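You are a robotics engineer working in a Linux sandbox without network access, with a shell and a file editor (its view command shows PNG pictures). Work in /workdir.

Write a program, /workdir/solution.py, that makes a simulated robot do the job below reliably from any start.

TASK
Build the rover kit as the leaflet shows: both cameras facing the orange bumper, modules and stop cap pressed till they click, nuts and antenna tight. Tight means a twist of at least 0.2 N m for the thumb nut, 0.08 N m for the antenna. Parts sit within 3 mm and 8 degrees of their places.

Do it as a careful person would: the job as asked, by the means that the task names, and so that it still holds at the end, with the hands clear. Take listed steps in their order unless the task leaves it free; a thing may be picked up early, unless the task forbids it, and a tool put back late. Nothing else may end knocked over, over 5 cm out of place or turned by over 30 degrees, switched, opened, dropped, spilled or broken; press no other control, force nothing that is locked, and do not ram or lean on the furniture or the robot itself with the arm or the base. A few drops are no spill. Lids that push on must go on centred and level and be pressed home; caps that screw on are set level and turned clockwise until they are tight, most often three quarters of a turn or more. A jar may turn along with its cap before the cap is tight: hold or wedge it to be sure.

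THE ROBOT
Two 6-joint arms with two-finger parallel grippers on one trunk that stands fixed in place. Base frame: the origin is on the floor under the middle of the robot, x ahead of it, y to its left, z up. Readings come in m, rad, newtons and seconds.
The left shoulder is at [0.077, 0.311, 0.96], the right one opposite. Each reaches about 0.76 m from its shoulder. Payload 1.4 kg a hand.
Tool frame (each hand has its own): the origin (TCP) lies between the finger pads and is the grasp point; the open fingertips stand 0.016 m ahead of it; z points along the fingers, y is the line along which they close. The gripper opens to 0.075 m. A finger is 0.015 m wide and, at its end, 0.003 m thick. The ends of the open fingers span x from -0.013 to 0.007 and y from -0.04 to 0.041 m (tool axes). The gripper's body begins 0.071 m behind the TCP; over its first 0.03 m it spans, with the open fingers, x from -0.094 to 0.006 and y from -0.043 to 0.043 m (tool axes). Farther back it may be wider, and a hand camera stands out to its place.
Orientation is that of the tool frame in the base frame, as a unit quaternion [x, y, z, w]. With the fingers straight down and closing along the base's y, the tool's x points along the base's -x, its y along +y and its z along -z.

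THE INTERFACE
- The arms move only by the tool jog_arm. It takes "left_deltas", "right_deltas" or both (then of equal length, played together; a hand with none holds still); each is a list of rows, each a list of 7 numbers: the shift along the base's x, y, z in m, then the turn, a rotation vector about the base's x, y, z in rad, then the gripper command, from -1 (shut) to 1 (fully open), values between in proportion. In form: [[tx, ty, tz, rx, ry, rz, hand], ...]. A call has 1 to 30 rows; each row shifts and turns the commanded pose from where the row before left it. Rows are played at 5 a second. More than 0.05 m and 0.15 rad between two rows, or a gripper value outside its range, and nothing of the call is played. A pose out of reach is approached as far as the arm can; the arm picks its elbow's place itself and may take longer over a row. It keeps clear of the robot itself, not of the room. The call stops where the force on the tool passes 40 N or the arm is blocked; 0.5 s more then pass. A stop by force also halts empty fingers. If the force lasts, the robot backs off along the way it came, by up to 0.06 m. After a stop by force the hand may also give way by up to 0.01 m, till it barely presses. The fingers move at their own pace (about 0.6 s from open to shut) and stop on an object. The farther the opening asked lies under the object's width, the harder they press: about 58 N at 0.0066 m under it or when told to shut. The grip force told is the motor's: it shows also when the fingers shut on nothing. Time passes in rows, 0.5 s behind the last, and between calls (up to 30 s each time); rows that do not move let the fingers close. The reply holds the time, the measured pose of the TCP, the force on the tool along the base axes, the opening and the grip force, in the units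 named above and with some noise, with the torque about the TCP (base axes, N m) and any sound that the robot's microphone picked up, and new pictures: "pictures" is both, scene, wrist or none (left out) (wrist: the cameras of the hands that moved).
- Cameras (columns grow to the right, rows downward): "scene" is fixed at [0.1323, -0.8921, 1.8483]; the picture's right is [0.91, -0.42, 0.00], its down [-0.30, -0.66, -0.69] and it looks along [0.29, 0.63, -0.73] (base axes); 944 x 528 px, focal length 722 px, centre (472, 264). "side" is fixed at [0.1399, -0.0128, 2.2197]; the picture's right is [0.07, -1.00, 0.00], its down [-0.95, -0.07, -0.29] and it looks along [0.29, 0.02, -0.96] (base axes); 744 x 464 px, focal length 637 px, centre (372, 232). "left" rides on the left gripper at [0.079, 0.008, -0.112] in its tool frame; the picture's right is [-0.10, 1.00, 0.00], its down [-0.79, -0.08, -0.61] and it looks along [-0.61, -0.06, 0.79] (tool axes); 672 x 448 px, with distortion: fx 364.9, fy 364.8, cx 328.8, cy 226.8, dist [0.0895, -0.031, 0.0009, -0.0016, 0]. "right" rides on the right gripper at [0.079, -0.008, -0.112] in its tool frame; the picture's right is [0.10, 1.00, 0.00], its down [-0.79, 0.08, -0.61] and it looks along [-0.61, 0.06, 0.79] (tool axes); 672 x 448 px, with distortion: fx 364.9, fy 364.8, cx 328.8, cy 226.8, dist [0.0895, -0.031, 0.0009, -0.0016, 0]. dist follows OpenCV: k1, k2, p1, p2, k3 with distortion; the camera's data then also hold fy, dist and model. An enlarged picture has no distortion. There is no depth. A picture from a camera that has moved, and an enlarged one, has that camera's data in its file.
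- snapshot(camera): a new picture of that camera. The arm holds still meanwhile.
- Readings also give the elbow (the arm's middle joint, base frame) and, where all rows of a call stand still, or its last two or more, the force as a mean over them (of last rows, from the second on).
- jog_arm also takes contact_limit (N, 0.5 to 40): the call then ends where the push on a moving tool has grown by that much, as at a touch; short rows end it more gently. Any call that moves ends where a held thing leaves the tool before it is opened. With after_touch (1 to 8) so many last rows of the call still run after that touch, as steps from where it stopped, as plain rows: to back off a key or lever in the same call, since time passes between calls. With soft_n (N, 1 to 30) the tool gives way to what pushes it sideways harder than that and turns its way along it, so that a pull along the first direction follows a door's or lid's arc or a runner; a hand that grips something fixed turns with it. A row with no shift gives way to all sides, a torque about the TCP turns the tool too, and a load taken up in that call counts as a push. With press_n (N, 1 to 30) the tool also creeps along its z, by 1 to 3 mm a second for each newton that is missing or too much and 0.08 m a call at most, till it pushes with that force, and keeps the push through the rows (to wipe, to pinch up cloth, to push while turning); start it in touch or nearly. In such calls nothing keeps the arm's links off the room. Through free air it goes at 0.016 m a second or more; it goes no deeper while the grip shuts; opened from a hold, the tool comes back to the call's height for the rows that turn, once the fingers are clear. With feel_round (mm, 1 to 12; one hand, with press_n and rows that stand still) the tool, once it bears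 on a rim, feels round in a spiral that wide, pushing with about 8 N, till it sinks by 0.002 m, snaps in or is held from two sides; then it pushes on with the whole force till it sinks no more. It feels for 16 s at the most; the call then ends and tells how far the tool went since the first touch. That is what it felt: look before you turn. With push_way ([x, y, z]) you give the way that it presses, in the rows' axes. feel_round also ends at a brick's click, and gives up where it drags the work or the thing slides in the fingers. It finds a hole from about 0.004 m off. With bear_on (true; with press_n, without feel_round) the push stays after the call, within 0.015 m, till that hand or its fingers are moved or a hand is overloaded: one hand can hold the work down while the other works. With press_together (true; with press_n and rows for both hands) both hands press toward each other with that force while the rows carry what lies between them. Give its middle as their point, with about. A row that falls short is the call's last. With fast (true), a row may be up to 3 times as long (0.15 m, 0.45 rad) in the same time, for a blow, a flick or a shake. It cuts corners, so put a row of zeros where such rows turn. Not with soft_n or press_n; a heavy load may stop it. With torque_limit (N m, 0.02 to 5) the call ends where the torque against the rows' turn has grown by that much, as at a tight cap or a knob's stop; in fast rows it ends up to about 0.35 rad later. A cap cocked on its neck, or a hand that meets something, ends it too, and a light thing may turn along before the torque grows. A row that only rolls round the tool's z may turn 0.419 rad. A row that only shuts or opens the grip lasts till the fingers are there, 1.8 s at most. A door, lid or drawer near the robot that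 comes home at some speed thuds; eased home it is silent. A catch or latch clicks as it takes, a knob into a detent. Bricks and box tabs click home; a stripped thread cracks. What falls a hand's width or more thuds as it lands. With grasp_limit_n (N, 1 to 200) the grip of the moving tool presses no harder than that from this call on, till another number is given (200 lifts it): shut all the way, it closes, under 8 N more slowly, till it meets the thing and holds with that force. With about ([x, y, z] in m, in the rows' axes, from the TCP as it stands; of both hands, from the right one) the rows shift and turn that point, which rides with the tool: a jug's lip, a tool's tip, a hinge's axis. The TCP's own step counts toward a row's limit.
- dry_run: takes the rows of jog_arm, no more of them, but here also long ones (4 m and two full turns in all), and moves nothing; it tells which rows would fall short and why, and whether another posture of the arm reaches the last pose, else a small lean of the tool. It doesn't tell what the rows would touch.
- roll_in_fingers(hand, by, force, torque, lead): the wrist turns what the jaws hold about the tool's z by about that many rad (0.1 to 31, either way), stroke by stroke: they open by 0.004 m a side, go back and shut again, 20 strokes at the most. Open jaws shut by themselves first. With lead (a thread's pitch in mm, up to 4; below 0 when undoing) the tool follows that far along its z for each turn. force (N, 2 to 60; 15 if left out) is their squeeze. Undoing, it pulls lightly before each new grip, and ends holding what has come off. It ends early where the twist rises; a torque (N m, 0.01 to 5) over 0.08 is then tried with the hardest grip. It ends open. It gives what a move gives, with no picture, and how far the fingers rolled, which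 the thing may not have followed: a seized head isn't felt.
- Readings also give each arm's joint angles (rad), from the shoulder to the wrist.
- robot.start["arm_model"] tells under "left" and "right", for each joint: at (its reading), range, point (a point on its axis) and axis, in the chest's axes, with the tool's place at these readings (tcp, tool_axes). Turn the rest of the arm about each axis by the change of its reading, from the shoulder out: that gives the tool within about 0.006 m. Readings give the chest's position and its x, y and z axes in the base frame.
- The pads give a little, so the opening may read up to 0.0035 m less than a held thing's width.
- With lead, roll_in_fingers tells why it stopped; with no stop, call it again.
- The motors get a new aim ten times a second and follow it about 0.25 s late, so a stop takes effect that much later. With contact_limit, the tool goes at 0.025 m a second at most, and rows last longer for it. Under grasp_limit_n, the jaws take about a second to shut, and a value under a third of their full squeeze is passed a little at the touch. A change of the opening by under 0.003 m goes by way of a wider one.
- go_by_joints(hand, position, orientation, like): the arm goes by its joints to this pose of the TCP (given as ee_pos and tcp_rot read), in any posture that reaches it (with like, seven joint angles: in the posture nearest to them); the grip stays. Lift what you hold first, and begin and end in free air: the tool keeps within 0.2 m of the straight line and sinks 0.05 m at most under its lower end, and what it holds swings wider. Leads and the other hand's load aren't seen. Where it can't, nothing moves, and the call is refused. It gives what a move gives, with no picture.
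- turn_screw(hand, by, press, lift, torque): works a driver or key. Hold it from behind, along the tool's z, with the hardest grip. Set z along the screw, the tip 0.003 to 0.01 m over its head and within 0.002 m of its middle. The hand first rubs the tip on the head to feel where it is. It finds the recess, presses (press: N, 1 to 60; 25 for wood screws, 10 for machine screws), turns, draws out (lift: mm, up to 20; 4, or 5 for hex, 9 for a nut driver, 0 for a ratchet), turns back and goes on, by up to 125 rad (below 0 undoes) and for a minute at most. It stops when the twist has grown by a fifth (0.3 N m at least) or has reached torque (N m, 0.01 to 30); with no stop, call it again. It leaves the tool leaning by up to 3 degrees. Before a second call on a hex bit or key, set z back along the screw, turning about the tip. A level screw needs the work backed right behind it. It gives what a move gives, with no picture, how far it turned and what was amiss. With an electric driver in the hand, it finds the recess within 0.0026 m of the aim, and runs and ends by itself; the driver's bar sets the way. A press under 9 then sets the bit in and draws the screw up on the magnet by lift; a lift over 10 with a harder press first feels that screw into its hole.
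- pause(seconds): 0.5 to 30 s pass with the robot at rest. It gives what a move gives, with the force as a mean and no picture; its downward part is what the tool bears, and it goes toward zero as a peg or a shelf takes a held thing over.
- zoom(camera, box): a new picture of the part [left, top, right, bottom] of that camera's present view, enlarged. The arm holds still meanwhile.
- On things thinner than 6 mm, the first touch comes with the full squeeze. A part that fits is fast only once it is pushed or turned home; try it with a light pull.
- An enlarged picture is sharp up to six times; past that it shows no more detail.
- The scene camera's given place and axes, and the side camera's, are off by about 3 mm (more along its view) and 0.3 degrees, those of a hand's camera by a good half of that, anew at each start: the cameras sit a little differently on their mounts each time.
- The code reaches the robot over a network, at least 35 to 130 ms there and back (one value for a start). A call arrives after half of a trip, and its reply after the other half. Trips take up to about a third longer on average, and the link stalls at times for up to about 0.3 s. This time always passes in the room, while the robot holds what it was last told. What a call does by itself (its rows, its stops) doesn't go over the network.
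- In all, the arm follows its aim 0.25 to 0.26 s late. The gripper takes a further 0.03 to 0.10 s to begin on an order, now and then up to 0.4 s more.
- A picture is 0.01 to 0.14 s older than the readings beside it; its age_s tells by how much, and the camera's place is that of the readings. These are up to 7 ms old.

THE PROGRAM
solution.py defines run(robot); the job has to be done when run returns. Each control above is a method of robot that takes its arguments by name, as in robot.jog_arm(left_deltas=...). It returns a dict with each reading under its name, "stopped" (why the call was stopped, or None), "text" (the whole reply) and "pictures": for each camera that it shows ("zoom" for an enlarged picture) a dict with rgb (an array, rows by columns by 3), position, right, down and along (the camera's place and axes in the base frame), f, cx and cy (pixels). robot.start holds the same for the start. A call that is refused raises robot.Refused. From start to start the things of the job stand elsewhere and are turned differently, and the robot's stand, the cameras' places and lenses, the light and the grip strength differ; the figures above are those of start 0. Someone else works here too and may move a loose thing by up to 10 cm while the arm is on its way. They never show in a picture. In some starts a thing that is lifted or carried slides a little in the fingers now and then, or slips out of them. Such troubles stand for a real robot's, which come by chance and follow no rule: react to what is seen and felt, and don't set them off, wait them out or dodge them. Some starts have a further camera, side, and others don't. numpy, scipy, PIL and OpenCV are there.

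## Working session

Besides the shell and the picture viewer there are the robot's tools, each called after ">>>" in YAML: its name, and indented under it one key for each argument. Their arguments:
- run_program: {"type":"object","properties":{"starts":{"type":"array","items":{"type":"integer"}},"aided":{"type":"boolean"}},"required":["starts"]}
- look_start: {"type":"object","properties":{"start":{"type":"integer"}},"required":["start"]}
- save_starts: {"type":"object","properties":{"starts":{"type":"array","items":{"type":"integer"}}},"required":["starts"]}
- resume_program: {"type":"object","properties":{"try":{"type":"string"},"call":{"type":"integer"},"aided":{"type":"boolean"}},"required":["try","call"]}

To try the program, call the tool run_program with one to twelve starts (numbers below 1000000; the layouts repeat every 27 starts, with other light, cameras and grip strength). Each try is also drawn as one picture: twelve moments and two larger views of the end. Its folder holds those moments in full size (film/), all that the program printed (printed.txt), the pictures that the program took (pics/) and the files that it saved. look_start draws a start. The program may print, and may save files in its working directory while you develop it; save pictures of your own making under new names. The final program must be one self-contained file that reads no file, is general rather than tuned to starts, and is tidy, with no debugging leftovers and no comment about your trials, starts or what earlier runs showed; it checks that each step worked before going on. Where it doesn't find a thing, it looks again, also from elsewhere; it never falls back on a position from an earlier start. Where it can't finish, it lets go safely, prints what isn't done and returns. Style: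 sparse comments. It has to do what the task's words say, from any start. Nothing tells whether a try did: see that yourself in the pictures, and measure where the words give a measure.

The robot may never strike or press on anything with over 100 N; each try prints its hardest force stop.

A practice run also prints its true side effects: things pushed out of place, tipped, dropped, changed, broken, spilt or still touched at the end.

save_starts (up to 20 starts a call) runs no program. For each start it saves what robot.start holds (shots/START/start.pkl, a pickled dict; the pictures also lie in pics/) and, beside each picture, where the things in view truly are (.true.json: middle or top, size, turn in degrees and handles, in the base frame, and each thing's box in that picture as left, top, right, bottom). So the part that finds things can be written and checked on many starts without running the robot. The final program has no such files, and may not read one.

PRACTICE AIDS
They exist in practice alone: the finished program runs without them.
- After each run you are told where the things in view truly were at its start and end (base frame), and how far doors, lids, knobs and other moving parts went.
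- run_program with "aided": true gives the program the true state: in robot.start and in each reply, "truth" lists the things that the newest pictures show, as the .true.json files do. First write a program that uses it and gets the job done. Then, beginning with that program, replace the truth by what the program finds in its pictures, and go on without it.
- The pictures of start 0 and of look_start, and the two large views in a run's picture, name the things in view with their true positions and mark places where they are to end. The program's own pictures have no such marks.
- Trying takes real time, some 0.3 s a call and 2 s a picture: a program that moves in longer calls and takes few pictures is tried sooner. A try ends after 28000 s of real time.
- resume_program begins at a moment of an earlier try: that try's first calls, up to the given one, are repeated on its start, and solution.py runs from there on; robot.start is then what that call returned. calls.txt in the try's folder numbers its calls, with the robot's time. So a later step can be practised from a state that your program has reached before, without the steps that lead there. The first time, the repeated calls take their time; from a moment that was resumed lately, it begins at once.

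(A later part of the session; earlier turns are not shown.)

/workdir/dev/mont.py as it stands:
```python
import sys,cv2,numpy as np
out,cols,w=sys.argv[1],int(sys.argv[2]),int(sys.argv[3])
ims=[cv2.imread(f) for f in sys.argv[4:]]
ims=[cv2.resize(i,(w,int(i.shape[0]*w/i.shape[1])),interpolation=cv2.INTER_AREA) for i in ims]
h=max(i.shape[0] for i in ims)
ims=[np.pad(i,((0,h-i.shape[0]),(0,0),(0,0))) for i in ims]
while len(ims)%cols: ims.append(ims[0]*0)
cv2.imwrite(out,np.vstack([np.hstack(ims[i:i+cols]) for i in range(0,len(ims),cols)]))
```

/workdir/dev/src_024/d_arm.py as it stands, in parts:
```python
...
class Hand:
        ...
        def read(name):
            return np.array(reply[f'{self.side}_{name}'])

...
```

```bash
cd /workdir; ls shots/32 shots/32/pics; python3 - <<'E'
import json,glob
f=glob.glob('shots/32/**/*scene*.true.json',recursive=True)
print(open(f[0]).read()[:1500])
E
python3 dev/mont.py /tmp/m.png 3 620 runs/024_start32/v0013.jpg runs/024_start32/v0014.jpg runs/024_start32/v0023.jpg runs/024_start32/v0055.jpg runs/024_start32/v0085.jpg runs/024_start32/v0089.jpg
```

```text
shots/32:
pics
start.pkl

shots/32/pics:
000_left.json
000_left.png
000_left.true.json
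000_right.json
000_right.png
000_right.true.json
000_scene.json
000_scene.png
000_scene.true.json
000_side.json
000_side.png
000_side.true.json
{"time_s": 0.0, "things": [{"name": "rover base", "centre": [0.652, 0.033, 0.82], "size": [0.196, 0.196, 0.16], "yaw": -84.0, "tilt": 0, "foot_top_z": [0.74, 0.9], "box": [386, 192, 512, 329]}, {"name": "short spacer", "centre": [0.454, 0.219, 0.766], "size": [0.018, 0.018, 0.036], "yaw": -85.0, "tilt": 0, "foot_top_z": [0.748, 0.784], "box": [469, 421, 482, 443]}, {"name": "long spacer", "centre": [0.467, 0.084, 0.773], "size": [0.018, 0.018, 0.05], "yaw": -85.0, "tilt": 0, "foot_top_z": [0.748, 0.798], "box": [518, 343, 532, 369]}, {"name": "short spacer", "centre": [0.458, 0.174, 0.766], "size": [0.018, 0.018, 0.036], "yaw": -85.0, "tilt": 0, "foot_top_z": [0.748, 0.784], "box": [486, 395, 499, 417]}, {"name": "long spacer", "centre": [0.471, 0.04, 0.773], "size": [0.018, 0.018, 0.05], "yaw": -85.0, "tilt": 0, "foot_top_z": [0.748, 0.798], "box": [533, 320, 547, 347]}, {"name": "short spacer", "centre": [0.462, 0.129, 0.766], "size": [0.018, 0.018, 0.036], "yaw": -85.0, "tilt": 0, "foot_top_z": [0.748, 0.784], "box": [502, 371, 515, 393]}, {"name": "long spacer", "centre": [0.475, -0.005, 0.773], "size": [0.018, 0.018, 0.05], "yaw": -85.0, "tilt": 0, "foot_top_z": [0.748, 0.798], "box": [547, 299, 562, 325]}, {"name": "plywood deck", "centre": [0.666, 0.253, 0.764], "size": [0.185, 0.185, 0.017], "yaw": -87.0, "tilt": 0, "foot_top_z": [0.756, 0.773], "box": [284, 310, 413, 430]}, {"name": "top deck", "centre": [0.669, -0.191, 0.767], "size": [0.185, 0.185, 0.023], "yaw": -
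```

View /tmp/m.png

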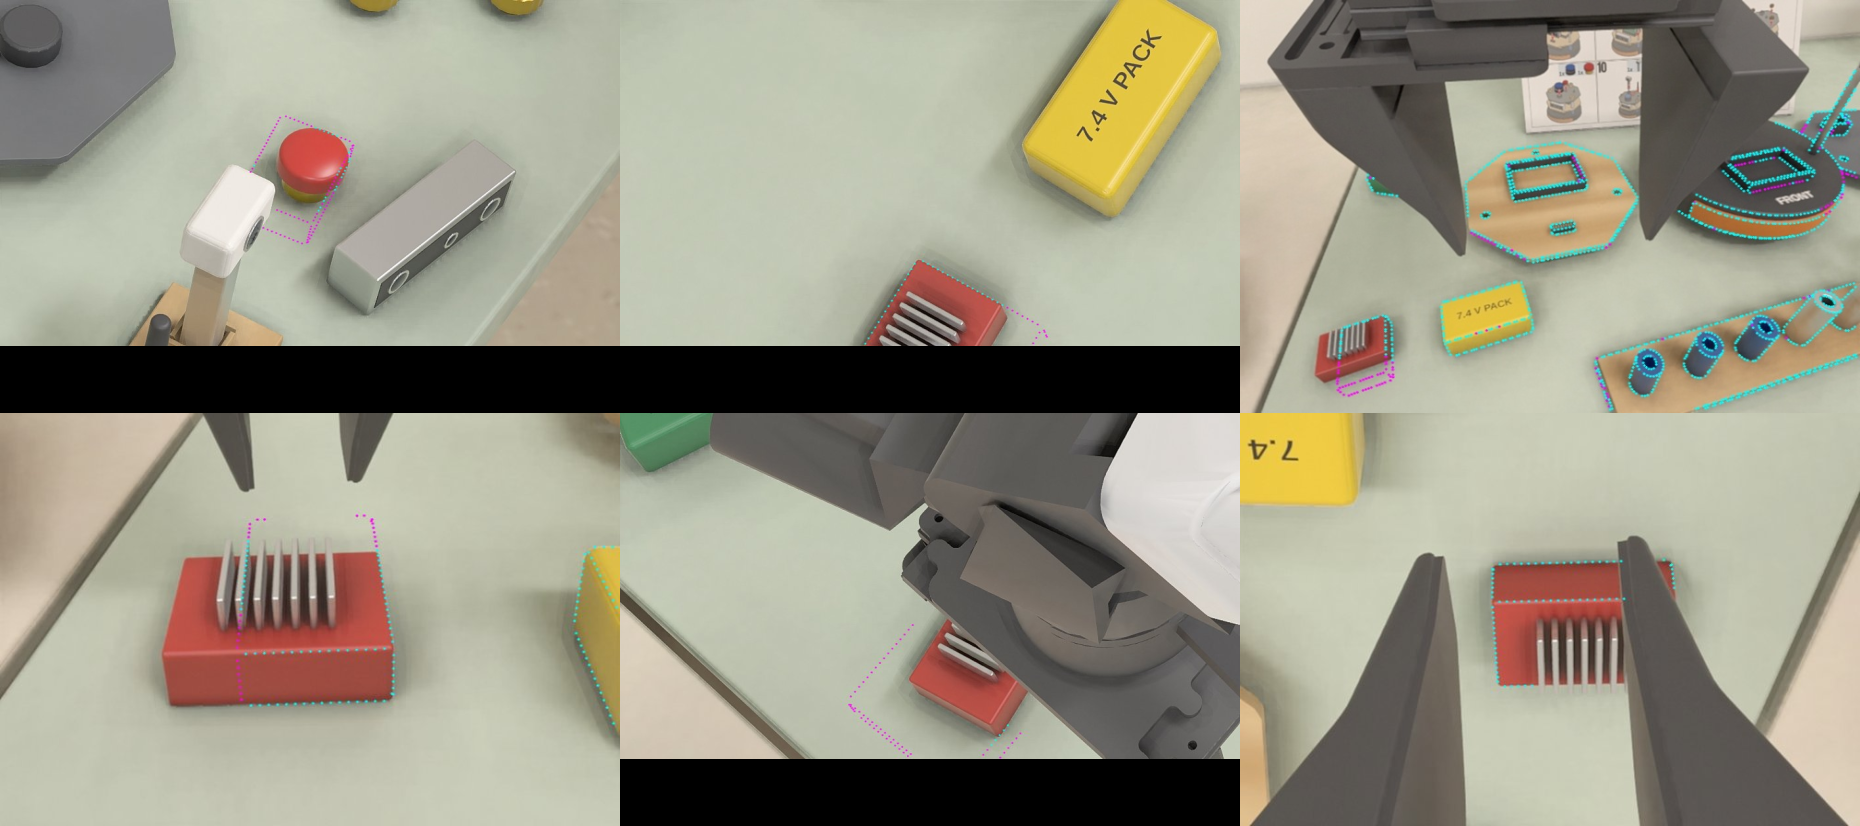

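```bash
cd /workdir; grep -H -E "^the |left the tool|thud" runs/0{17,18,19,20,21,23,24}*/printed.txt | grep -v "out of reach" | cut -c6-210
```

```text
018_start0/printed.txt:the antenna is not where it was
018_start2/printed.txt:the antenna is not where it was
018_start8/printed.txt:the antenna is not where it was
019_start1/printed.txt:the battery is not where it was
019_start1/printed.txt:the nut slipped out
019_start1/printed.txt:375/631    >> jog_arm [] stopped in row 1 (right hand): the held thing left the tool; the commanded pose is now the measured one
019_start1/printed.txt:the arm was stopped
019_start10/printed.txt:the stereo camera is not where it was
019_start10/printed.txt:the stereo camera is not where it was
019_start12/printed.txt:671/1449    >> jog_arm [] stopped in row 4 (right hand): the held thing left the tool; the commanded pose is now the measured one
019_start12/printed.txt:679/1467    >> jog_arm [] stopped in row 4 (right hand): the held thing left the tool; the commanded pose is now the measured one
019_start12/printed.txt:710/1557    >> jog_arm [] stopped in row 4 (right hand): the held thing left the tool; the commanded pose is now the measured one
019_start12/printed.txt:817/1840    >> jog_arm [] stopped in row 4 (right hand): the held thing left the tool; the commanded pose is now the measured one
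019_start12/printed.txt:the nut does not get tight
019_start12/printed.txt:the nut is not where it was
019_start12/printed.txt:the nut is not to be seen
019_start12/printed.txt:the nut is not to be seen
019_start12/printed.txt:the nut is not to be seen
019_start3/printed.txt:the plywood deck is not where it was
019_start3/printed.txt:the plywood deck is not to be seen
019_start3/printed.txt:the plywood deck is not to be seen
019_start3/printed.txt:the plywood deck is not to be seen
019_start4/printed.txt:the battery is not where it was
019_start5/printed.txt:the stereo camera is not where it was
019_start5/printed.txt:the stereo camera is not where it was
019_start5/printed.txt:the stereo camera is not where it was
019_start5/printed.txt:the stereo camera is not where it was
023_start10/printed.txt:the stereo camera is not where it was
023_start10/printed.txt:the stereo camera is not where it was
023_start10/printed.txt:the stereo camera is not to be seen
023_start13/printed.txt:the antenna is not where it was
023_start14/printed.txt:the battery is not where it was
023_start14/printed.txt:the nut is not where it was
023_start14/printed.txt:the nut is not where it was
023_start14/printed.txt:the nut is not where it was
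023_start14/printed.txt:the nut is not where it was
023_start14/printed.txt:the nut is not where it was
023_start14/printed.txt:the nut is not where it was
023_start14/printed.txt:the antenna is not where it was
023_start14/printed.txt:the antenna is not to be seen
023_start14/printed.txt:the antenna is not to be seen
023_start14/printed.txt:the antenna is not to be seen
023_start14/printed.txt:the antenna is not to be seen
023_start14/printed.txt:the antenna is not to be seen
023_start15/printed.txt:the lidar is not where it was
023_start15/printed.txt:the lidar is not where it was
023_start15/printed.txt:the lidar is not to be seen
023_start15/printed.txt:the lidar is not to be seen
023_start15/printed.txt:the lidar is not to be seen
023_start15/printed.txt:the lidar is not to be seen
023_start16/printed.txt:the mast was missed by the fingers
023_start16/printed.txt:the mast was missed by the fingers
023_start16/printed.txt:the mast was missed by the fingers
023_start16/printed.txt:the mast was missed by the fingers
023_start16/printed.txt:the mast was missed by the fingers
023_start16/printed.txt:the mast was missed by the fingers
023_start30/printed.txt:the computer is not where it was
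023_start30/printed.txt:the antenna is not where it was
023_start30/printed.txt:the antenna is not to be seen
023_start30/printed.txt:the antenna is not to be seen
023_start30/printed.txt:the antenna is not to be seen
023_start30/printed.txt:the antenna is not to be seen
023_start30/printed.txt:the antenna is not to be seen
023_start4/printed.txt:90/144    >> jog_arm [] stopped in row 7 (left hand): the held thing left the tool; the commanded pose is now the measured one
023_start4/printed.txt:the battery slipped out
023_start4/printed.txt:the nut was missed by the fingers
023_start4/printed.txt:the mast was missed by the fingers
023_start4/printed.txt:the mast was missed by the fingers
023_start4/printed.txt:the mast was missed by the fingers
023_start4/printed.txt:the mast was missed by the fingers
023_start4/printed.txt:the mast was missed by the fingers
023_start4/printed.txt:the mast was missed by the fingers
023_start6/printed.txt:the mast was missed by the fingers
023_start6/printed.txt:the mast was missed by the fingers
023_start6/printed.txt:the mast was missed by the fingers
023_start6/printed.txt:the mast was missed by the fingers
023_start6/printed.txt:the mast was missed by the fingers
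023_start6/printed.txt:the mast was missed by the fingers
023_start7/printed.txt:the battery is not where it was
023_start7/printed.txt:the antenna is not where it was
023_start7/printed.txt:the antenna is not to be seen
023_start7/printed.txt:the antenna is not to be seen
023_start7/printed.txt:the antenna is not to be seen
023_start7/printed.txt:the antenna is not to be seen
023_start7/printed.txt:the antenna is not to be seen
023_start8/printed.txt:the stereo camera is not where it was
023_start9/printed.txt:the stereo camera is not where it was
024_start27/printed.txt:356/650    >> jog_arm [] stopped in row 4 (left hand): the held thing left the tool; the commanded pose is now the measured one
024_start27/printed.txt:the computer slipped out
024_start32/printed.txt:the driver is not where it was
024_start32/printed.txt:the driver is not where it was
024_start33/printed.txt:the battery is not where it was
024_start33/printed.txt:465/835    >> jog_arm [] stopped in row 7 (right hand): the held thing left the tool; the commanded pose is now the measured one
024_start33/printed.txt:the top deck slipped out
024_start35/printed.txt:the stop cap is not where it was
024_start41/printed.txt:727/1355    >> jog_arm [] stopped in row 7 (right hand): the held thing left the tool; the commanded pose is now the measured one
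024_start41/printed.txt:the nut slipped out
024_start41/printed.txt:the nut is not to be seen
024_start41/printed.txt:the nut is not to be seen
```

```bash
cd /workdir; for s in 41 33 27; do echo "#### $s"; grep -n -B8 -A32 "slipped out" runs/024_start$s/printed.txt | cut -c1-200; done
```

```text
#### 41
477-718/1339     r move n 4 err 0.3 1.1 3.7 0.4 -0.4 0.1 w 38.0 e -38
478-718/1339 PLAN nut 0.85 right tilt 58 head 10 0.5s
479-722/1346   track v[722] x1 all 0.77 base 0.76/47 nut 0.79/63 | moved 0.2 -0.0 -0.0 0.0 0.0 0.0 | off 0.1 0.1 -0.0 -0.0 -0.0 0.0
480-723/1349     r move n 2 err 0.1 0.7 0.1 -0.1 -0.0 0.1 w 39.5 e -23
481-724/1350     r move n 3 err 0.4 0.7 -0.4 -0.0 -0.1 0.1 w 39.5 e -21
482-725/1351     r grip w 24.0 52.1
483-726/1352     r move n 4 err -0.7 -0.7 -3.4 -0.3 0.4 -0.3 w 24.0 e -26
484-727/1355    >> jog_arm [] stopped in row 7 (right hand): the held thing left the tool; the commanded pose is now the measured one
485:the nut slipped out
486-728/1356 > RECOVER
487-730/1366 > REVIEW
488-734/1367   confirm nut scene False at 674 6 921 yaw -46 | 
489-735/1367   track v[735] x4 all 0.72 base 0.79/80 nut 0.09/61 | moved 0.0 0.0 0.0 0.0 0.0 0.0 | off -8.5 11.2 35.8 -0.1 -0.4 -0.6
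490-736/1367   track v[736] x4 all 0.71 base 0.72/66 nut 0.14/60 | moved 0.0 0.0 0.0 0.0 0.0 0.0 | off 0.0 0.0 2.0 0.0 0.0 0.0
491-737/1367   track v[737] x4 all 0.68 base 0.79/88 rack 0.45/181 nut 0.07/61 | moved 0.0 0.0 0.0 0.0 0.0 0.0
492-737/1367   spot nut None False
493-740/1391   track v[740] x4 all 0.66 base 0.73/28 nut 0.11/63 | moved 0.0 0.0 0.0 0.0 0.0 0.0
494-740/1391   spot nut left False
495-740/1391 > FIND
496-741/1391   confirm nut scene False at 674 6 921 yaw -46 | 
497-744/1398   confirm nut left False at 674 6 921 yaw -46 | 
498-747/1402   confirm nut left False at 674 6 921 yaw -46 | 
499-750/1407   confirm nut left False at 674 6 921 yaw -46 | 
500-756/1412   confirm nut right False at 674 6 921 yaw -46 | v754:0.46/26 v755:0.49/22 v756:0.42/28
501-761/1418   confirm nut left False at 674 6 921 yaw -46 | v760:0.34/49 v761:0.33/49
502-764/1422   confirm nut right False at 674 6 921 yaw -46 | 
503-767/1426   confirm nut left False at 674 6 921 yaw -46 | 
504-770/1431   confirm nut right False at 674 6 921 yaw -46 | 
505-773/1435   confirm nut left False at 674 6 921 yaw -46 | 
506-780/1446   confirm nut scene False at 674 6 921 yaw -46 | v780:0.17/53
507-the nut is not to be seen
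508-780/1446 > RECOVER
509-780/1446 > REVIEW
510-783/1446   confirm nut scene False at 674 6 921 yaw -46 | 
511-784/1446   track v[784] x4 all 0.72 base 0.79/80 nut 0.09/61 | moved 0.0 0.0 0.0 0.0 0.0 0.0 | off -8.5 11.2 35.8 -0.1 -0.4 -0.6
512-785/1446   track v[785] x4 all 0.71 base 0.72/66 nut 0.14/60 | moved 0.0 0.0 0.0 0.0 0.0 0.0 | off 0.0 0.0 2.0 0.0 0.0 0.0
513-786/1446   track v[786] x4 all 0.68 base 0.79/88 rack 0.45/181 nut 0.17/61 | moved 0.0 0.0 0.0 0.0 0.0 0.0
514-786/1446   spot nut None False
515-789/1470   track v[789] x4 all 0.66 base 0.72/29 nut 0.11/64 | moved 0.0 0.0 0.0 0.0 0.0 0.0
516-789/1470   spot nut left False
517-789/1470 > FIND
#### 33
334-456/811 ==== checkpoint 14 top deck
335-456/811 PLAN top deck 1.00 right tilt 44 head -37 0.5s
336-459/822   track v[459] x1 all 0.79 top d 0.80/303 | moved 0.3 -0.2 -0.0 0.0 0.0 -0.0
337-460/824     r move n 2 err -0.2 -0.8 -0.3 -0.1 0.2 -0.0 w 42.0 e -39
338-461/825     r move n 3 err -0.9 -1.0 -0.8 -0.0 -0.0 -0.1 w 42.0 e -37
339-462/826     r grip w 26.6 51.7
340-463/828     r move n 4 err 0.8 0.5 0.7 0.1 -0.3 0.0 w 26.6 e -39
341-465/835    >> jog_arm [] stopped in row 7 (right hand): the held thing left the tool; the commanded pose is now the measured one
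342:the top deck slipped out
343-466/837 > RECOVER
344-468/848 > REVIEW
345-473/849   confirm top deck scene True at 664 -177 756 yaw -75 | v473:0.72/291
346-474/849   track v[474] x1 all 0.74 base 0.71/99 top d 0.72/310 | moved -0.0 -0.2 -0.2 0.1 0.0 -0.0
347-474/849   spot top deck None True
348-474/849 PLAN top deck 0.96 right tilt 48 head 15 0.2s
349-477/862   track v[477] x1 all 0.77 base 0.70/137 top d 0.78/295 | moved 0.3 0.6 0.2 -0.1 0.0 -0.1
350-478/864     r move n 2 err -1.0 0.7 -0.2 -0.0 0.2 0.3 w 42.5 e -3
351-479/865     r move n 3 err -1.6 0.1 -0.9 -0.0 0.4 0.0 w 42.5 e -3
352-480/866     r move n 1 err 1.2 0.1 0.6 0.0 -0.2 -0.2 w 42.5 e -3
353-481/867     r grip w 26.6 51.7
354-482/869     r move n 4 err 0.0 -1.1 -0.7 -0.1 -0.0 -0.3 w 26.6 e -4
355-488/884   track v[487, 488] x1 all 0.75 base 0.78/62 top d 0.78/573 | moved -0.8 -0.8 -1.7 -0.7 0.2 -0.1 | off -1.4 -0.1 37.8 -0.5 0.3 -0.0
356-489/887     r move n 3 err 0.1 0.4 3.7 -0.1 -0.0 0.0 w 26.6 e -38
357-492/888   track v[491, 492] x1 all 0.75 base 0.80/37 top d 0.77/608 | moved -0.2 0.2 -0.5 -0.3 0.1 0.1 | off -0.2 0.5 28.1 -0.4 0.1 0.1
358-493/894     r move n 18 err -0.8 -0.2 -9.1 -0.5 0.9 0.1 push [ 0.   0.  -1.4] F [-3.9, -1.0, -2.4] M [0.01, 0.0, 0.0] w 26.6 e -36
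359-494/895     r move n 4 err -0.1 -0.1 -0.1 0.1 -0.0 0.3 push [ 0  0 -2] F [1.9, 0.1, 0.9] M [-0.14, -0.04, -0.03] w 26.6 e -32
360-495/896     r move n 2 err -0.0 -0.4 -0.3 -0.1 -0.0 0.0 push [ 0.   0.  -0.4] F [1.5, -0.1, 0.5] M [-0.04, -0.02, -0.04] w 26.6 e -32
361-496/897     r grip w 35.9 0.0
362-497/899     r move n 4 err 0.5 -0.3 -2.1 0.1 0.1 0.0 w 35.9 e -37
363-500/900   track v[499, 500] x1 all 0.74 base 0.76/113 top d 0.76/673 | moved 0.5 -0.4 -0.2 -0.1 0.1 -0.0 | off 0.2 -0.5 -0.3 0.0 0.0 0.2
364-500/900 ELBOW -39 r move/pick
365-500/900 ==== checkpoint 15 nut
366-500/900 PLAN nut 0.10 1.2s
367-500/900 > RELAY
368-503/910   track v[503] x1 all 0.77 nut 0.79/65 | moved -0.0 -0.2 -0.0 0.0 0.0 0.0
369-504/912     r move n 3 err 0.0 0.2 -0.5 0.2 -0.2 0.2 w 39.9 e 41
370-505/913     r move n 3 err -1.1 0.2 -0.8 0.3 0.3 0.0 w 39.9 e 41
371-506/914     r grip w 23.5 52.6
372-507/916     r move n 4 err -0.2 -0.9 1.1 -0.3 -0.3 -0.2 w 23.5 e 41
373-507/916 > SET_DOWN
374-513/926   track v[512, 513] x1 all 0.78 base 0.75/63 nut 0.76/100 | moved -0.5 0.5 -0.0 -0.4 0.1 -0.0 | off -0.5 -1.8 21.2 -1.0 0.5 -0.2
#### 27
261-347/635     l move n 6 err -0.4 -0.1 -1.7 0.0 0.0 -0.0 w 40.6 e -32
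262-349/636   track v[349] x1 all 0.85 compu 0.85/120 | moved -3.7 -0.4 0.0 0.0 -0.0 -11.7
263-349/636 PLAN computer 1.00 left tilt 44 head -57 0.1s
264-352/643   track v[352] x1 all 0.71 base 0.53/118 compu 0.84/102 | moved 0.4 0.3 0.0 -0.0 -0.0 -0.1
265-353/646     l move n 2 err -0.3 0.5 1.2 0.2 0.1 0.0 w 63.4 e -42
266-354/647     l move n 3 err -0.3 -0.2 1.2 -0.1 -0.0 -0.1 w 63.4 e -41
267-355/648     l grip w 48.9 58.2
268-356/650    >> jog_arm [] stopped in row 4 (left hand): the held thing left the tool; the commanded pose is now the measured one
269:the computer slipped out
270-357/652 > RECOVER
271-359/663 > REVIEW
272-364/664   confirm computer scene True at 611 393 740 yaw -57 | v364:0.84/137
273-365/664   track v[365] x1 all 0.81 base 0.78/72 compu 0.85/136 | moved 0.4 0.8 -0.9 -0.0 -0.1 -0.0
274-365/664   spot computer None True
275-365/664 PLAN computer 1.00 left tilt 44 head -57 0.1s
276-368/678   track v[368] x1 all 0.70 base 0.51/105 compu 0.84/103 | moved 0.3 0.2 1.2 -0.1 -0.0 -0.2
277-369/681     l move n 2 err 2.4 0.7 1.7 0.1 -0.4 0.1 w 63.8 e -45
278-370/682     l move n 1 err -2.8 -0.9 -3.2 -0.2 0.7 0.0 w 63.8 e -44
279-371/682     l move n 1 err 0.8 0.3 1.6 0.1 -0.2 0.0 w 63.8 e -45
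280-372/684     l move n 3 err 0.4 0.5 0.4 0.1 -0.1 -0.3 w 63.8 e -44
281-373/685     l grip w 49.1 57.8
282-374/687     l move n 4 err 0.5 -0.0 -0.8 -0.2 0.1 0.0 w 49.1 e -47
283-380/703   track v[379, 380] x1 all 0.76 base 0.80/220 compu 0.74/185 | moved -0.1 -0.4 0.2 -0.7 0.2 -0.4 | off -2.6 0.3 31.5 -0.6 0.5 -0.5
284-381/706     l move n 3 err 0.0 0.2 0.7 -0.4 0.0 -0.2 w 49.1 e -23
285-384/707   track v[383, 384] x1 all 0.77 base 0.80/204 compu 0.75/203 | moved -0.1 -0.2 0.1 -0.1 0.1 0.0 | off -0.1 -0.2 18.9 -0.4 0.1 -0.1
286-385/712     l move n 16 err -1.6 0.6 -9.8 0.5 0.5 0.0 push [ 0.   0.  -1.4] F [-2.6, 2.0, -1.5] M [-0.03, -0.08, 0.0] w 49.1 e -21
287-386/713     l move n 3 err -0.4 -1.0 0.1 -0.1 -0.0 -0.1 push [ 0  0 -2] F [1.9, -0.1, 2.5] M [-0.13, 0.02, -0.08] w 49.1 e -21
288-387/714     l move n 2 err 0.2 0.3 -0.2 0.1 -0.0 0.1 push [ 0.   0.  -0.4] F [-1.0, 0.0, 1.0] M [-0.05, -0.04, -0.07] w 49.1 e -21
289-388/715     l grip w 74.2 0.0
290-389/717     l move n 4 err -0.1 -0.2 0.1 0.1 0.0 -0.1 w 74.2 e -24
291-392/718   track v[391, 392] x1 all 0.77 base 0.79/249 compu 0.75/162 | moved 0.5 0.3 0.4 -0.7 0.5 -0.1 | off 0.1 -0.5 0.4 -0.8 0.4 -0.2
292-392/718 ELBOW -47 l move/pick
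293-392/718 ==== checkpoint 11 long spacer
294-392/718 PLAN long spacer 0.86 left tilt 44 head -29 0.5s
295-395/728   track v[395] x1 all 0.70 base 0.68/177 long  0.80/80 | moved 0.1 -0.3 0.0 -0.0 0.0 -0.0
296-396/730     l move n 2 err -0.2 0.3 -0.9 0.4 0.1 0.2 w 31.7 e 31
297-397/732     l move n 3 err -0.6 0.7 -1.1 0.3 -0.1 0.2 w 31.7 e 32
298-398/733     l grip w 17.2 57.8
299-399/734     l move n 4 err 0.6 -0.3 0.3 -0.2 0.1 -0.1 w 17.2 e 31
300-405/744   track v[404, 405] x1 all 0.79 base 0.72/39 long  0.81/107 | moved -0.1 -0.1 -0.1 -0.1 0.0 0.0 | off -0.7 0.5 75.6 -0.1 0.3 0.3
301-406/746     l move n 3 err -0.5 1.1 -1.1 0.1 0.4 0.1 w 17.2 e -41
```

```bash
cd /workdir; sed -n 455,478p runs/024_start41/printed.txt | cut -c1-200; echo ...; sed -n 517,580p runs/024_start41/printed.txt | cut -c1-200; grep PART runs/024_start41/printed.txt | grep -E "nut|cap|lidar|top"; ls runs/024_start41/v07[2-9]* runs/024_start41/v08[0-6]*
```

```text
696/1301     l grip w 23.2 51.9
697/1302    >> jog_arm [] stopped in row 3 (left hand): the torque grew by the amount asked; the commanded pose is now the measured one
697/1302     l move n 28 err -0.2 -5.5 1.1 -0.5 -0.8 54.1 push [0 0 0] F [-2.6, 2.2, -1.8] M [0.07, -0.21, -0.09] w 22.7 e -35
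698/1303     l grip w 40.2 0.1
699/1305     l move n 4 err 0.3 0.3 0.5 0.0 0.2 0.1 w 40.2 e -41
699/1305 ELBOW -48 l move/rise
699/1305 ==== checkpoint 16 nut
699/1305 PLAN nut 0.51 right tilt 55 head -7 0.8s
699/1305 > RELAY
702/1311   track v[702] x1 all 0.73 nut 0.79/66 | moved 0.2 0.0 -0.0 0.0 0.0 0.0
703/1313     r move n 3 err -1.5 0.9 -0.5 0.1 0.1 0.2 w 40.4 e 23
704/1313     r move n 1 err -0.0 0.4 -0.4 0.1 0.3 0.1 w 40.4 e 22
705/1315     r move n 3 err -1.5 0.3 -0.9 0.2 0.2 -0.0 w 40.4 e 23
706/1315     r move n 1 err 1.3 -0.2 1.0 0.1 -0.4 0.1 w 40.4 e 23
707/1316     r grip w 24.4 51.8
708/1318     r move n 4 err -0.7 0.1 -0.4 -0.3 -0.1 -0.0 w 24.4 e 23
708/1318 > SET_DOWN
713/1330   track v[712, 713] x1 all 0.79 base 0.77/50 nut 0.79/101 | moved -0.1 -1.0 0.1 -0.4 -0.1 -0.0 | off 0.9 -3.2 22.3 -0.4 -0.0 -0.2
714/1334     r move n 4 err 0.4 -2.5 0.2 -0.1 0.3 -0.2 w 24.4 e -34
715/1335     r move n 3 err -0.1 0.3 -0.5 -0.0 -0.0 -0.0 push [ 0.  0. -1.] F [-0.4, -0.1, 1.1] M [-0.01, 0.03, 0.03] w 24.4 e -33
716/1336     r move n 2 err 0.9 0.7 0.7 0.2 -0.3 -0.0 push [ 0.   0.  -0.4] F [1.9, 0.3, 2.3] M [0.01, 0.05, 0.02] w 24.4 e -33
717/1338     r grip w 38.0 0.0
718/1339     r move n 4 err 0.3 1.1 3.7 0.4 -0.4 0.1 w 38.0 e -38
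718/1339 PLAN nut 0.85 right tilt 58 head 10 0.5s
...
789/1470 > FIND
790/1470   confirm nut scene False at 674 6 921 yaw -46 | 
793/1478   confirm nut left False at 674 6 921 yaw -46 | 
796/1482   confirm nut left False at 674 6 921 yaw -46 | 
799/1487   confirm nut left False at 674 6 921 yaw -46 | 
804/1491   confirm nut right False at 674 6 921 yaw -46 | v803:0.25/37 v804:0.45/25
809/1497   confirm nut left False at 674 6 921 yaw -46 | v808:0.37/38 v809:0.39/38
812/1502   confirm nut right False at 674 6 921 yaw -46 | 
815/1505   confirm nut left False at 674 6 921 yaw -46 | 
818/1511   confirm nut right False at 674 6 921 yaw -46 | 
821/1515   confirm nut left False at 674 6 921 yaw -46 | 
828/1526   confirm nut scene False at 674 6 921 yaw -46 | v828:0.16/53
the nut is not to be seen
828/1526 > RECOVER
828/1526 > REVIEW
831/1526   confirm nut scene False at 674 6 921 yaw -46 | 
832/1526   track v[832] x4 all 0.72 base 0.79/80 nut 0.09/61 | moved 0.0 0.0 0.0 0.0 0.0 0.0 | off -8.5 11.2 35.8 -0.1 -0.4 -0.6
833/1526   track v[833] x4 all 0.71 base 0.72/66 nut 0.13/60 | moved 0.0 0.0 0.0 0.0 0.0 0.0 | off 0.0 0.0 2.0 0.0 0.0 0.0
834/1526   track v[834] x4 all 0.72 base 0.79/88 rack 0.46/181 nut 0.80/55 | moved 25.7 6.7 -1.7 -1.1 2.2 0.1
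834/1526   spot nut None True
834/1526 PLAN nut 0.51 right tilt 53 head 33 1.3s
834/1526 > RELAY
837/1557   track v[837] x1 all 0.78 base 0.73/18 nut 0.79/66 | moved -1.0 -1.7 1.5 0.5 -1.0 0.0
838/1560     r move n 2 err -2.7 0.1 -5.5 -0.5 0.7 0.2 w 40.0 e -35
839/1560     r move n 1 err -0.6 1.0 0.5 0.0 -0.2 0.0 w 40.0 e -35
840/1562     r move n 3 err -0.1 0.5 3.6 0.4 -0.3 0.1 w 40.0 e -33
841/1562     r move n 1 err 0.2 -0.5 -0.5 -0.1 -0.1 0.0 w 40.0 e -33
842/1563     r grip w 24.8 51.7
843/1565     r move n 4 err 0.4 -1.7 -3.0 -0.3 0.4 -0.0 w 24.8 e -39
848/1575   track v[847, 848] x1 all 0.79 base 0.78/40 nut 0.80/121 | moved -0.7 -0.4 -1.2 -0.1 -0.6 0.1 | off -0.2 0.9 33.1 -0.0 -0.5 -0.1
849/1578     r move n 3 err -0.0 1.6 4.8 0.2 -0.2 0.0 w 24.8 e -59
852/1578   track v[851, 852] x1 all 0.79 base 0.79/42 nut 0.79/111 | moved 0.3 -0.1 -0.6 0.1 -0.2 -0.0 | off 0.4 1.5 24.7 0.2 -0.4 -0.0
853/1580     r move n 2 err -0.7 0.1 -4.5 -0.1 0.5 -0.1 w 24.8 e -57
854/1581     r move n 1 err -0.5 -0.2 -1.9 -0.1 0.3 -0.2 w 24.8 e -57
855/1585     r move n 14 err -0.8 -0.8 -6.1 -0.2 0.2 0.2 push [ 0.   0.  -1.4] F [-3.4, -1.0, -2.1] M [-0.01, -0.05, -0.04] w 24.8 e -54
856/1586     r move n 2 err 0.7 -0.1 1.2 0.1 -0.4 -0.1 push [ 0.   0.  -0.4] F [10.7, 6.2, 2.7] M [-0.15, 0.37, -0.08] w 24.8 e -53
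857/1587     r grip w 42.9 0.1
860/1588   track v[859, 860] x1 all 0.80 base 0.82/14 nut 0.81/106 | moved 0.9 0.6 -0.1 -0.3 0.2 -0.0 | off -0.0 -0.0 7.3 -0.5 0.4 0.2
860/1588 > SCREW
860/1588 ARC left 2 10..2 tilt 68
860/1588 ARC right 7 57..9 tilt 68
863/1598   track v[863] x1 all 0.76 nut 0.79/53 | moved -0.0 -0.3 0.0 -0.1 -0.0 0.0 | off 0.0 0.0 7.3 -0.3 0.1 0.2
864/1600     r move n 1 err 0.2 -0.8 -0.5 0.1 0.0 -0.1 w 39.5 e -37
870/1615   track v[870] x1 all 0.76 nut 0.78/52 | moved 0.2 0.1 -0.3 -0.1 -0.0 0.1 | off 0.0 0.0 7.1 -0.4 0.1 0.2
873/1624     r move n 1 err -0.1 0.5 1.9 -0.1 -0.0 -0.2 w 39.1 e -38
877/1631   track v[877] x1 all 0.79 nut 0.79/52 | moved 0.2 -0.1 -0.3 -0.0 0.0 0.0 | off 0.0 0.0 6.8 -0.4 0.1 0.2
883/1647   track v[883] x1 all 0.79 nut 0.79/52 | moved 0.1 0.1 -0.3 -0.1 -0.0 -0.0 | off 0.0 0.0 6.5 -0.5 0.1 0.2
886/1656     r move n 1 err -0.2 -1.5 -2.4 -0.0 0.3 -0.1 w 39.6 e -38
890/1664   track v[890] x1 all 0.79 nut 0.79/53 | moved 0.0 0.0 -0.3 -0.0 -0.0 -0.0 | off 0.0 0.0 6.2 -0.5 0.1 0.2
891/1666     r move n 1 err -0.1 -0.9 0.9 -0.1 0.2 -0.0 w 39.8 e -38
897/1679   track v[897] x1 all 0.79 nut 0.79/54 | moved 0.1 -0.0 -0.3 -0.0 0.0 0.0 | off 0.0 0.0 5.9 -0.5 0.1 0.2
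903/1696   track v[903] x1 all 0.80 nut 0.79/52 | moved -0.0 -0.1 -0.3 -0.0 0.0 -0.0 | off 0.0 0.0 5.6 -0.5 0.1 0.2
909/1713   track v[909] x1 all 0.80 nut 0.79/52 | moved -0.1 -0.1 -0.4 -0.0 0.0 -0.0 | off 0.0 0.1 5.2 -0.5 0.1 0.2
915/1728   track v[915] x1 all 0.80 nut 0.78/52 | moved 0.0 0.0 -0.3 -0.0 0.0 0.0 | off 0.0 0.1 4.9 -0.5 0.1 0.2
921/1744   track v[921] x1 all 0.80 nut 0.79/52 | moved -0.1 -0.0 -0.3 -0.0 -0.0 -0.0 | off 0.1 0.1 4.6 -0.6 0.1 0.2
927/1760   track v[927] x1 all 0.78 nut 0.78/52 | moved -0.1 -0.3 -0.4 -0.0 0.0 -0.0 | off 0.1 0.1 4.2 -0.6 0.1 0.2
933/1775   track v[933] x1 all 0.80 nut 0.80/52 | moved -0.0 -0.1 -0.3 -0.0 -0.0 -0.0 | off 0.1 0.1 3.9 -0.6 0.1 0.2
939/1791   track v[939] x1 all 0.79 nut 0.79/52 | moved -0.0 -0.1 -0.4 -0.0 0.0 -0.0 | off 0.1 0.2 3.5 -0.6 0.1 0.2
945/1807   track v[945] x1 all 0.80 nut 0.78/53 | moved -0.0 -0.1 -0.3 -0.0 0.0 -0.0 | off 0.1 0.2 3.2 -0.6 0.1 0.3
948/1816     r move n 1 err 0.5 -1.1 -0.4 -0.0 0.3 -0.1 w 39.4 e -37
952/1824   track v[952] x1 all 0.80 nut 0.79/52 | moved -0.2 -0.1 -0.3 -0.0 0.0 -0.0 | off 0.1 0.2 2.9 -0.6 0.1 0.3
958/1839   track v[958] x1 all 0.80 nut 0.79/46 | moved -0.0 -0.0 -0.3 -0.0 0.0 -0.0 | off 0.1 0.3 2.6 -0.7 0.1 0.3
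964/1855   track v[964] x1 all 0.80 nut 0.78/45 | moved 0.1 -0.1 -0.3 -0.0 0.0 0.0 | off 0.1 0.3 2.3 -0.7 0.2 0.3
970/1871   track v[970] x1 all 0.81 nut 0.79/40 | moved -0.2 -0.1 -0.4 -0.0 -0.0 -0.0 | off 0.1 0.3 1.9 -0.7 0.2 0.3
32/44 PART top deck 680.6 -194.5 756.0 -88.2
32/44 PART lidar 702.8 -363.3 740.0 -90.0
32/44 PART stop cap 522.4 -228.5 740.0 -90.0
32/44 PART nut 438.8 -366.4 740.0 -90.0
32/44 PART nut 568.9 -365.0 740.0 -90.0
32/44 PART nut 506.4 -349.0 740.0 -90.0
runs/024_start41/v0722.jpg
runs/024_start41/v0735.jpg
runs/024_start41/v0736.jpg
runs/024_start41/v0737.jpg
runs/024_start41/v0740.jpg
runs/024_start41/v0754.jpg
runs/024_start41/v0755.jpg
runs/024_start41/v0756.jpg
runs/024_start41/v0760.jpg
runs/024_start41/v0761.jpg
runs/024_start41/v0780.jpg
runs/024_start41/v0784.jpg
runs/024_start41/v0785.jpg
runs/024_start41/v0786.jpg
runs/024_start41/v0789.jpg
runs/024_start41/v0803.jpg
runs/024_start41/v0804.jpg
runs/024_start41/v0808.jpg
runs/024_start41/v0809.jpg
runs/024_start41/v0828.jpg
runs/024_start41/v0832.jpg
runs/024_start41/v0833.jpg
runs/024_start41/v0834.jpg
runs/024_start41/v0837.jpg
runs/024_start41/v0847.jpg
runs/024_start41/v0848.jpg
runs/024_start41/v0851.jpg
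runs/024_start41/v0852.jpg
runs/024_start41/v0859.jpg
runs/024_start41/v0860.jpg
runs/024_start41/v0863.jpg
```

```bash
cd /workdir; D=runs/024_start41; python3 dev/mont.py /tmp/m.png 3 620 $D/v0722.jpg $D/v0735.jpg $D/v0737.jpg $D/v0740.jpg $D/v0834.jpg $D/v0837.jpg
```

```text
(no output)
```

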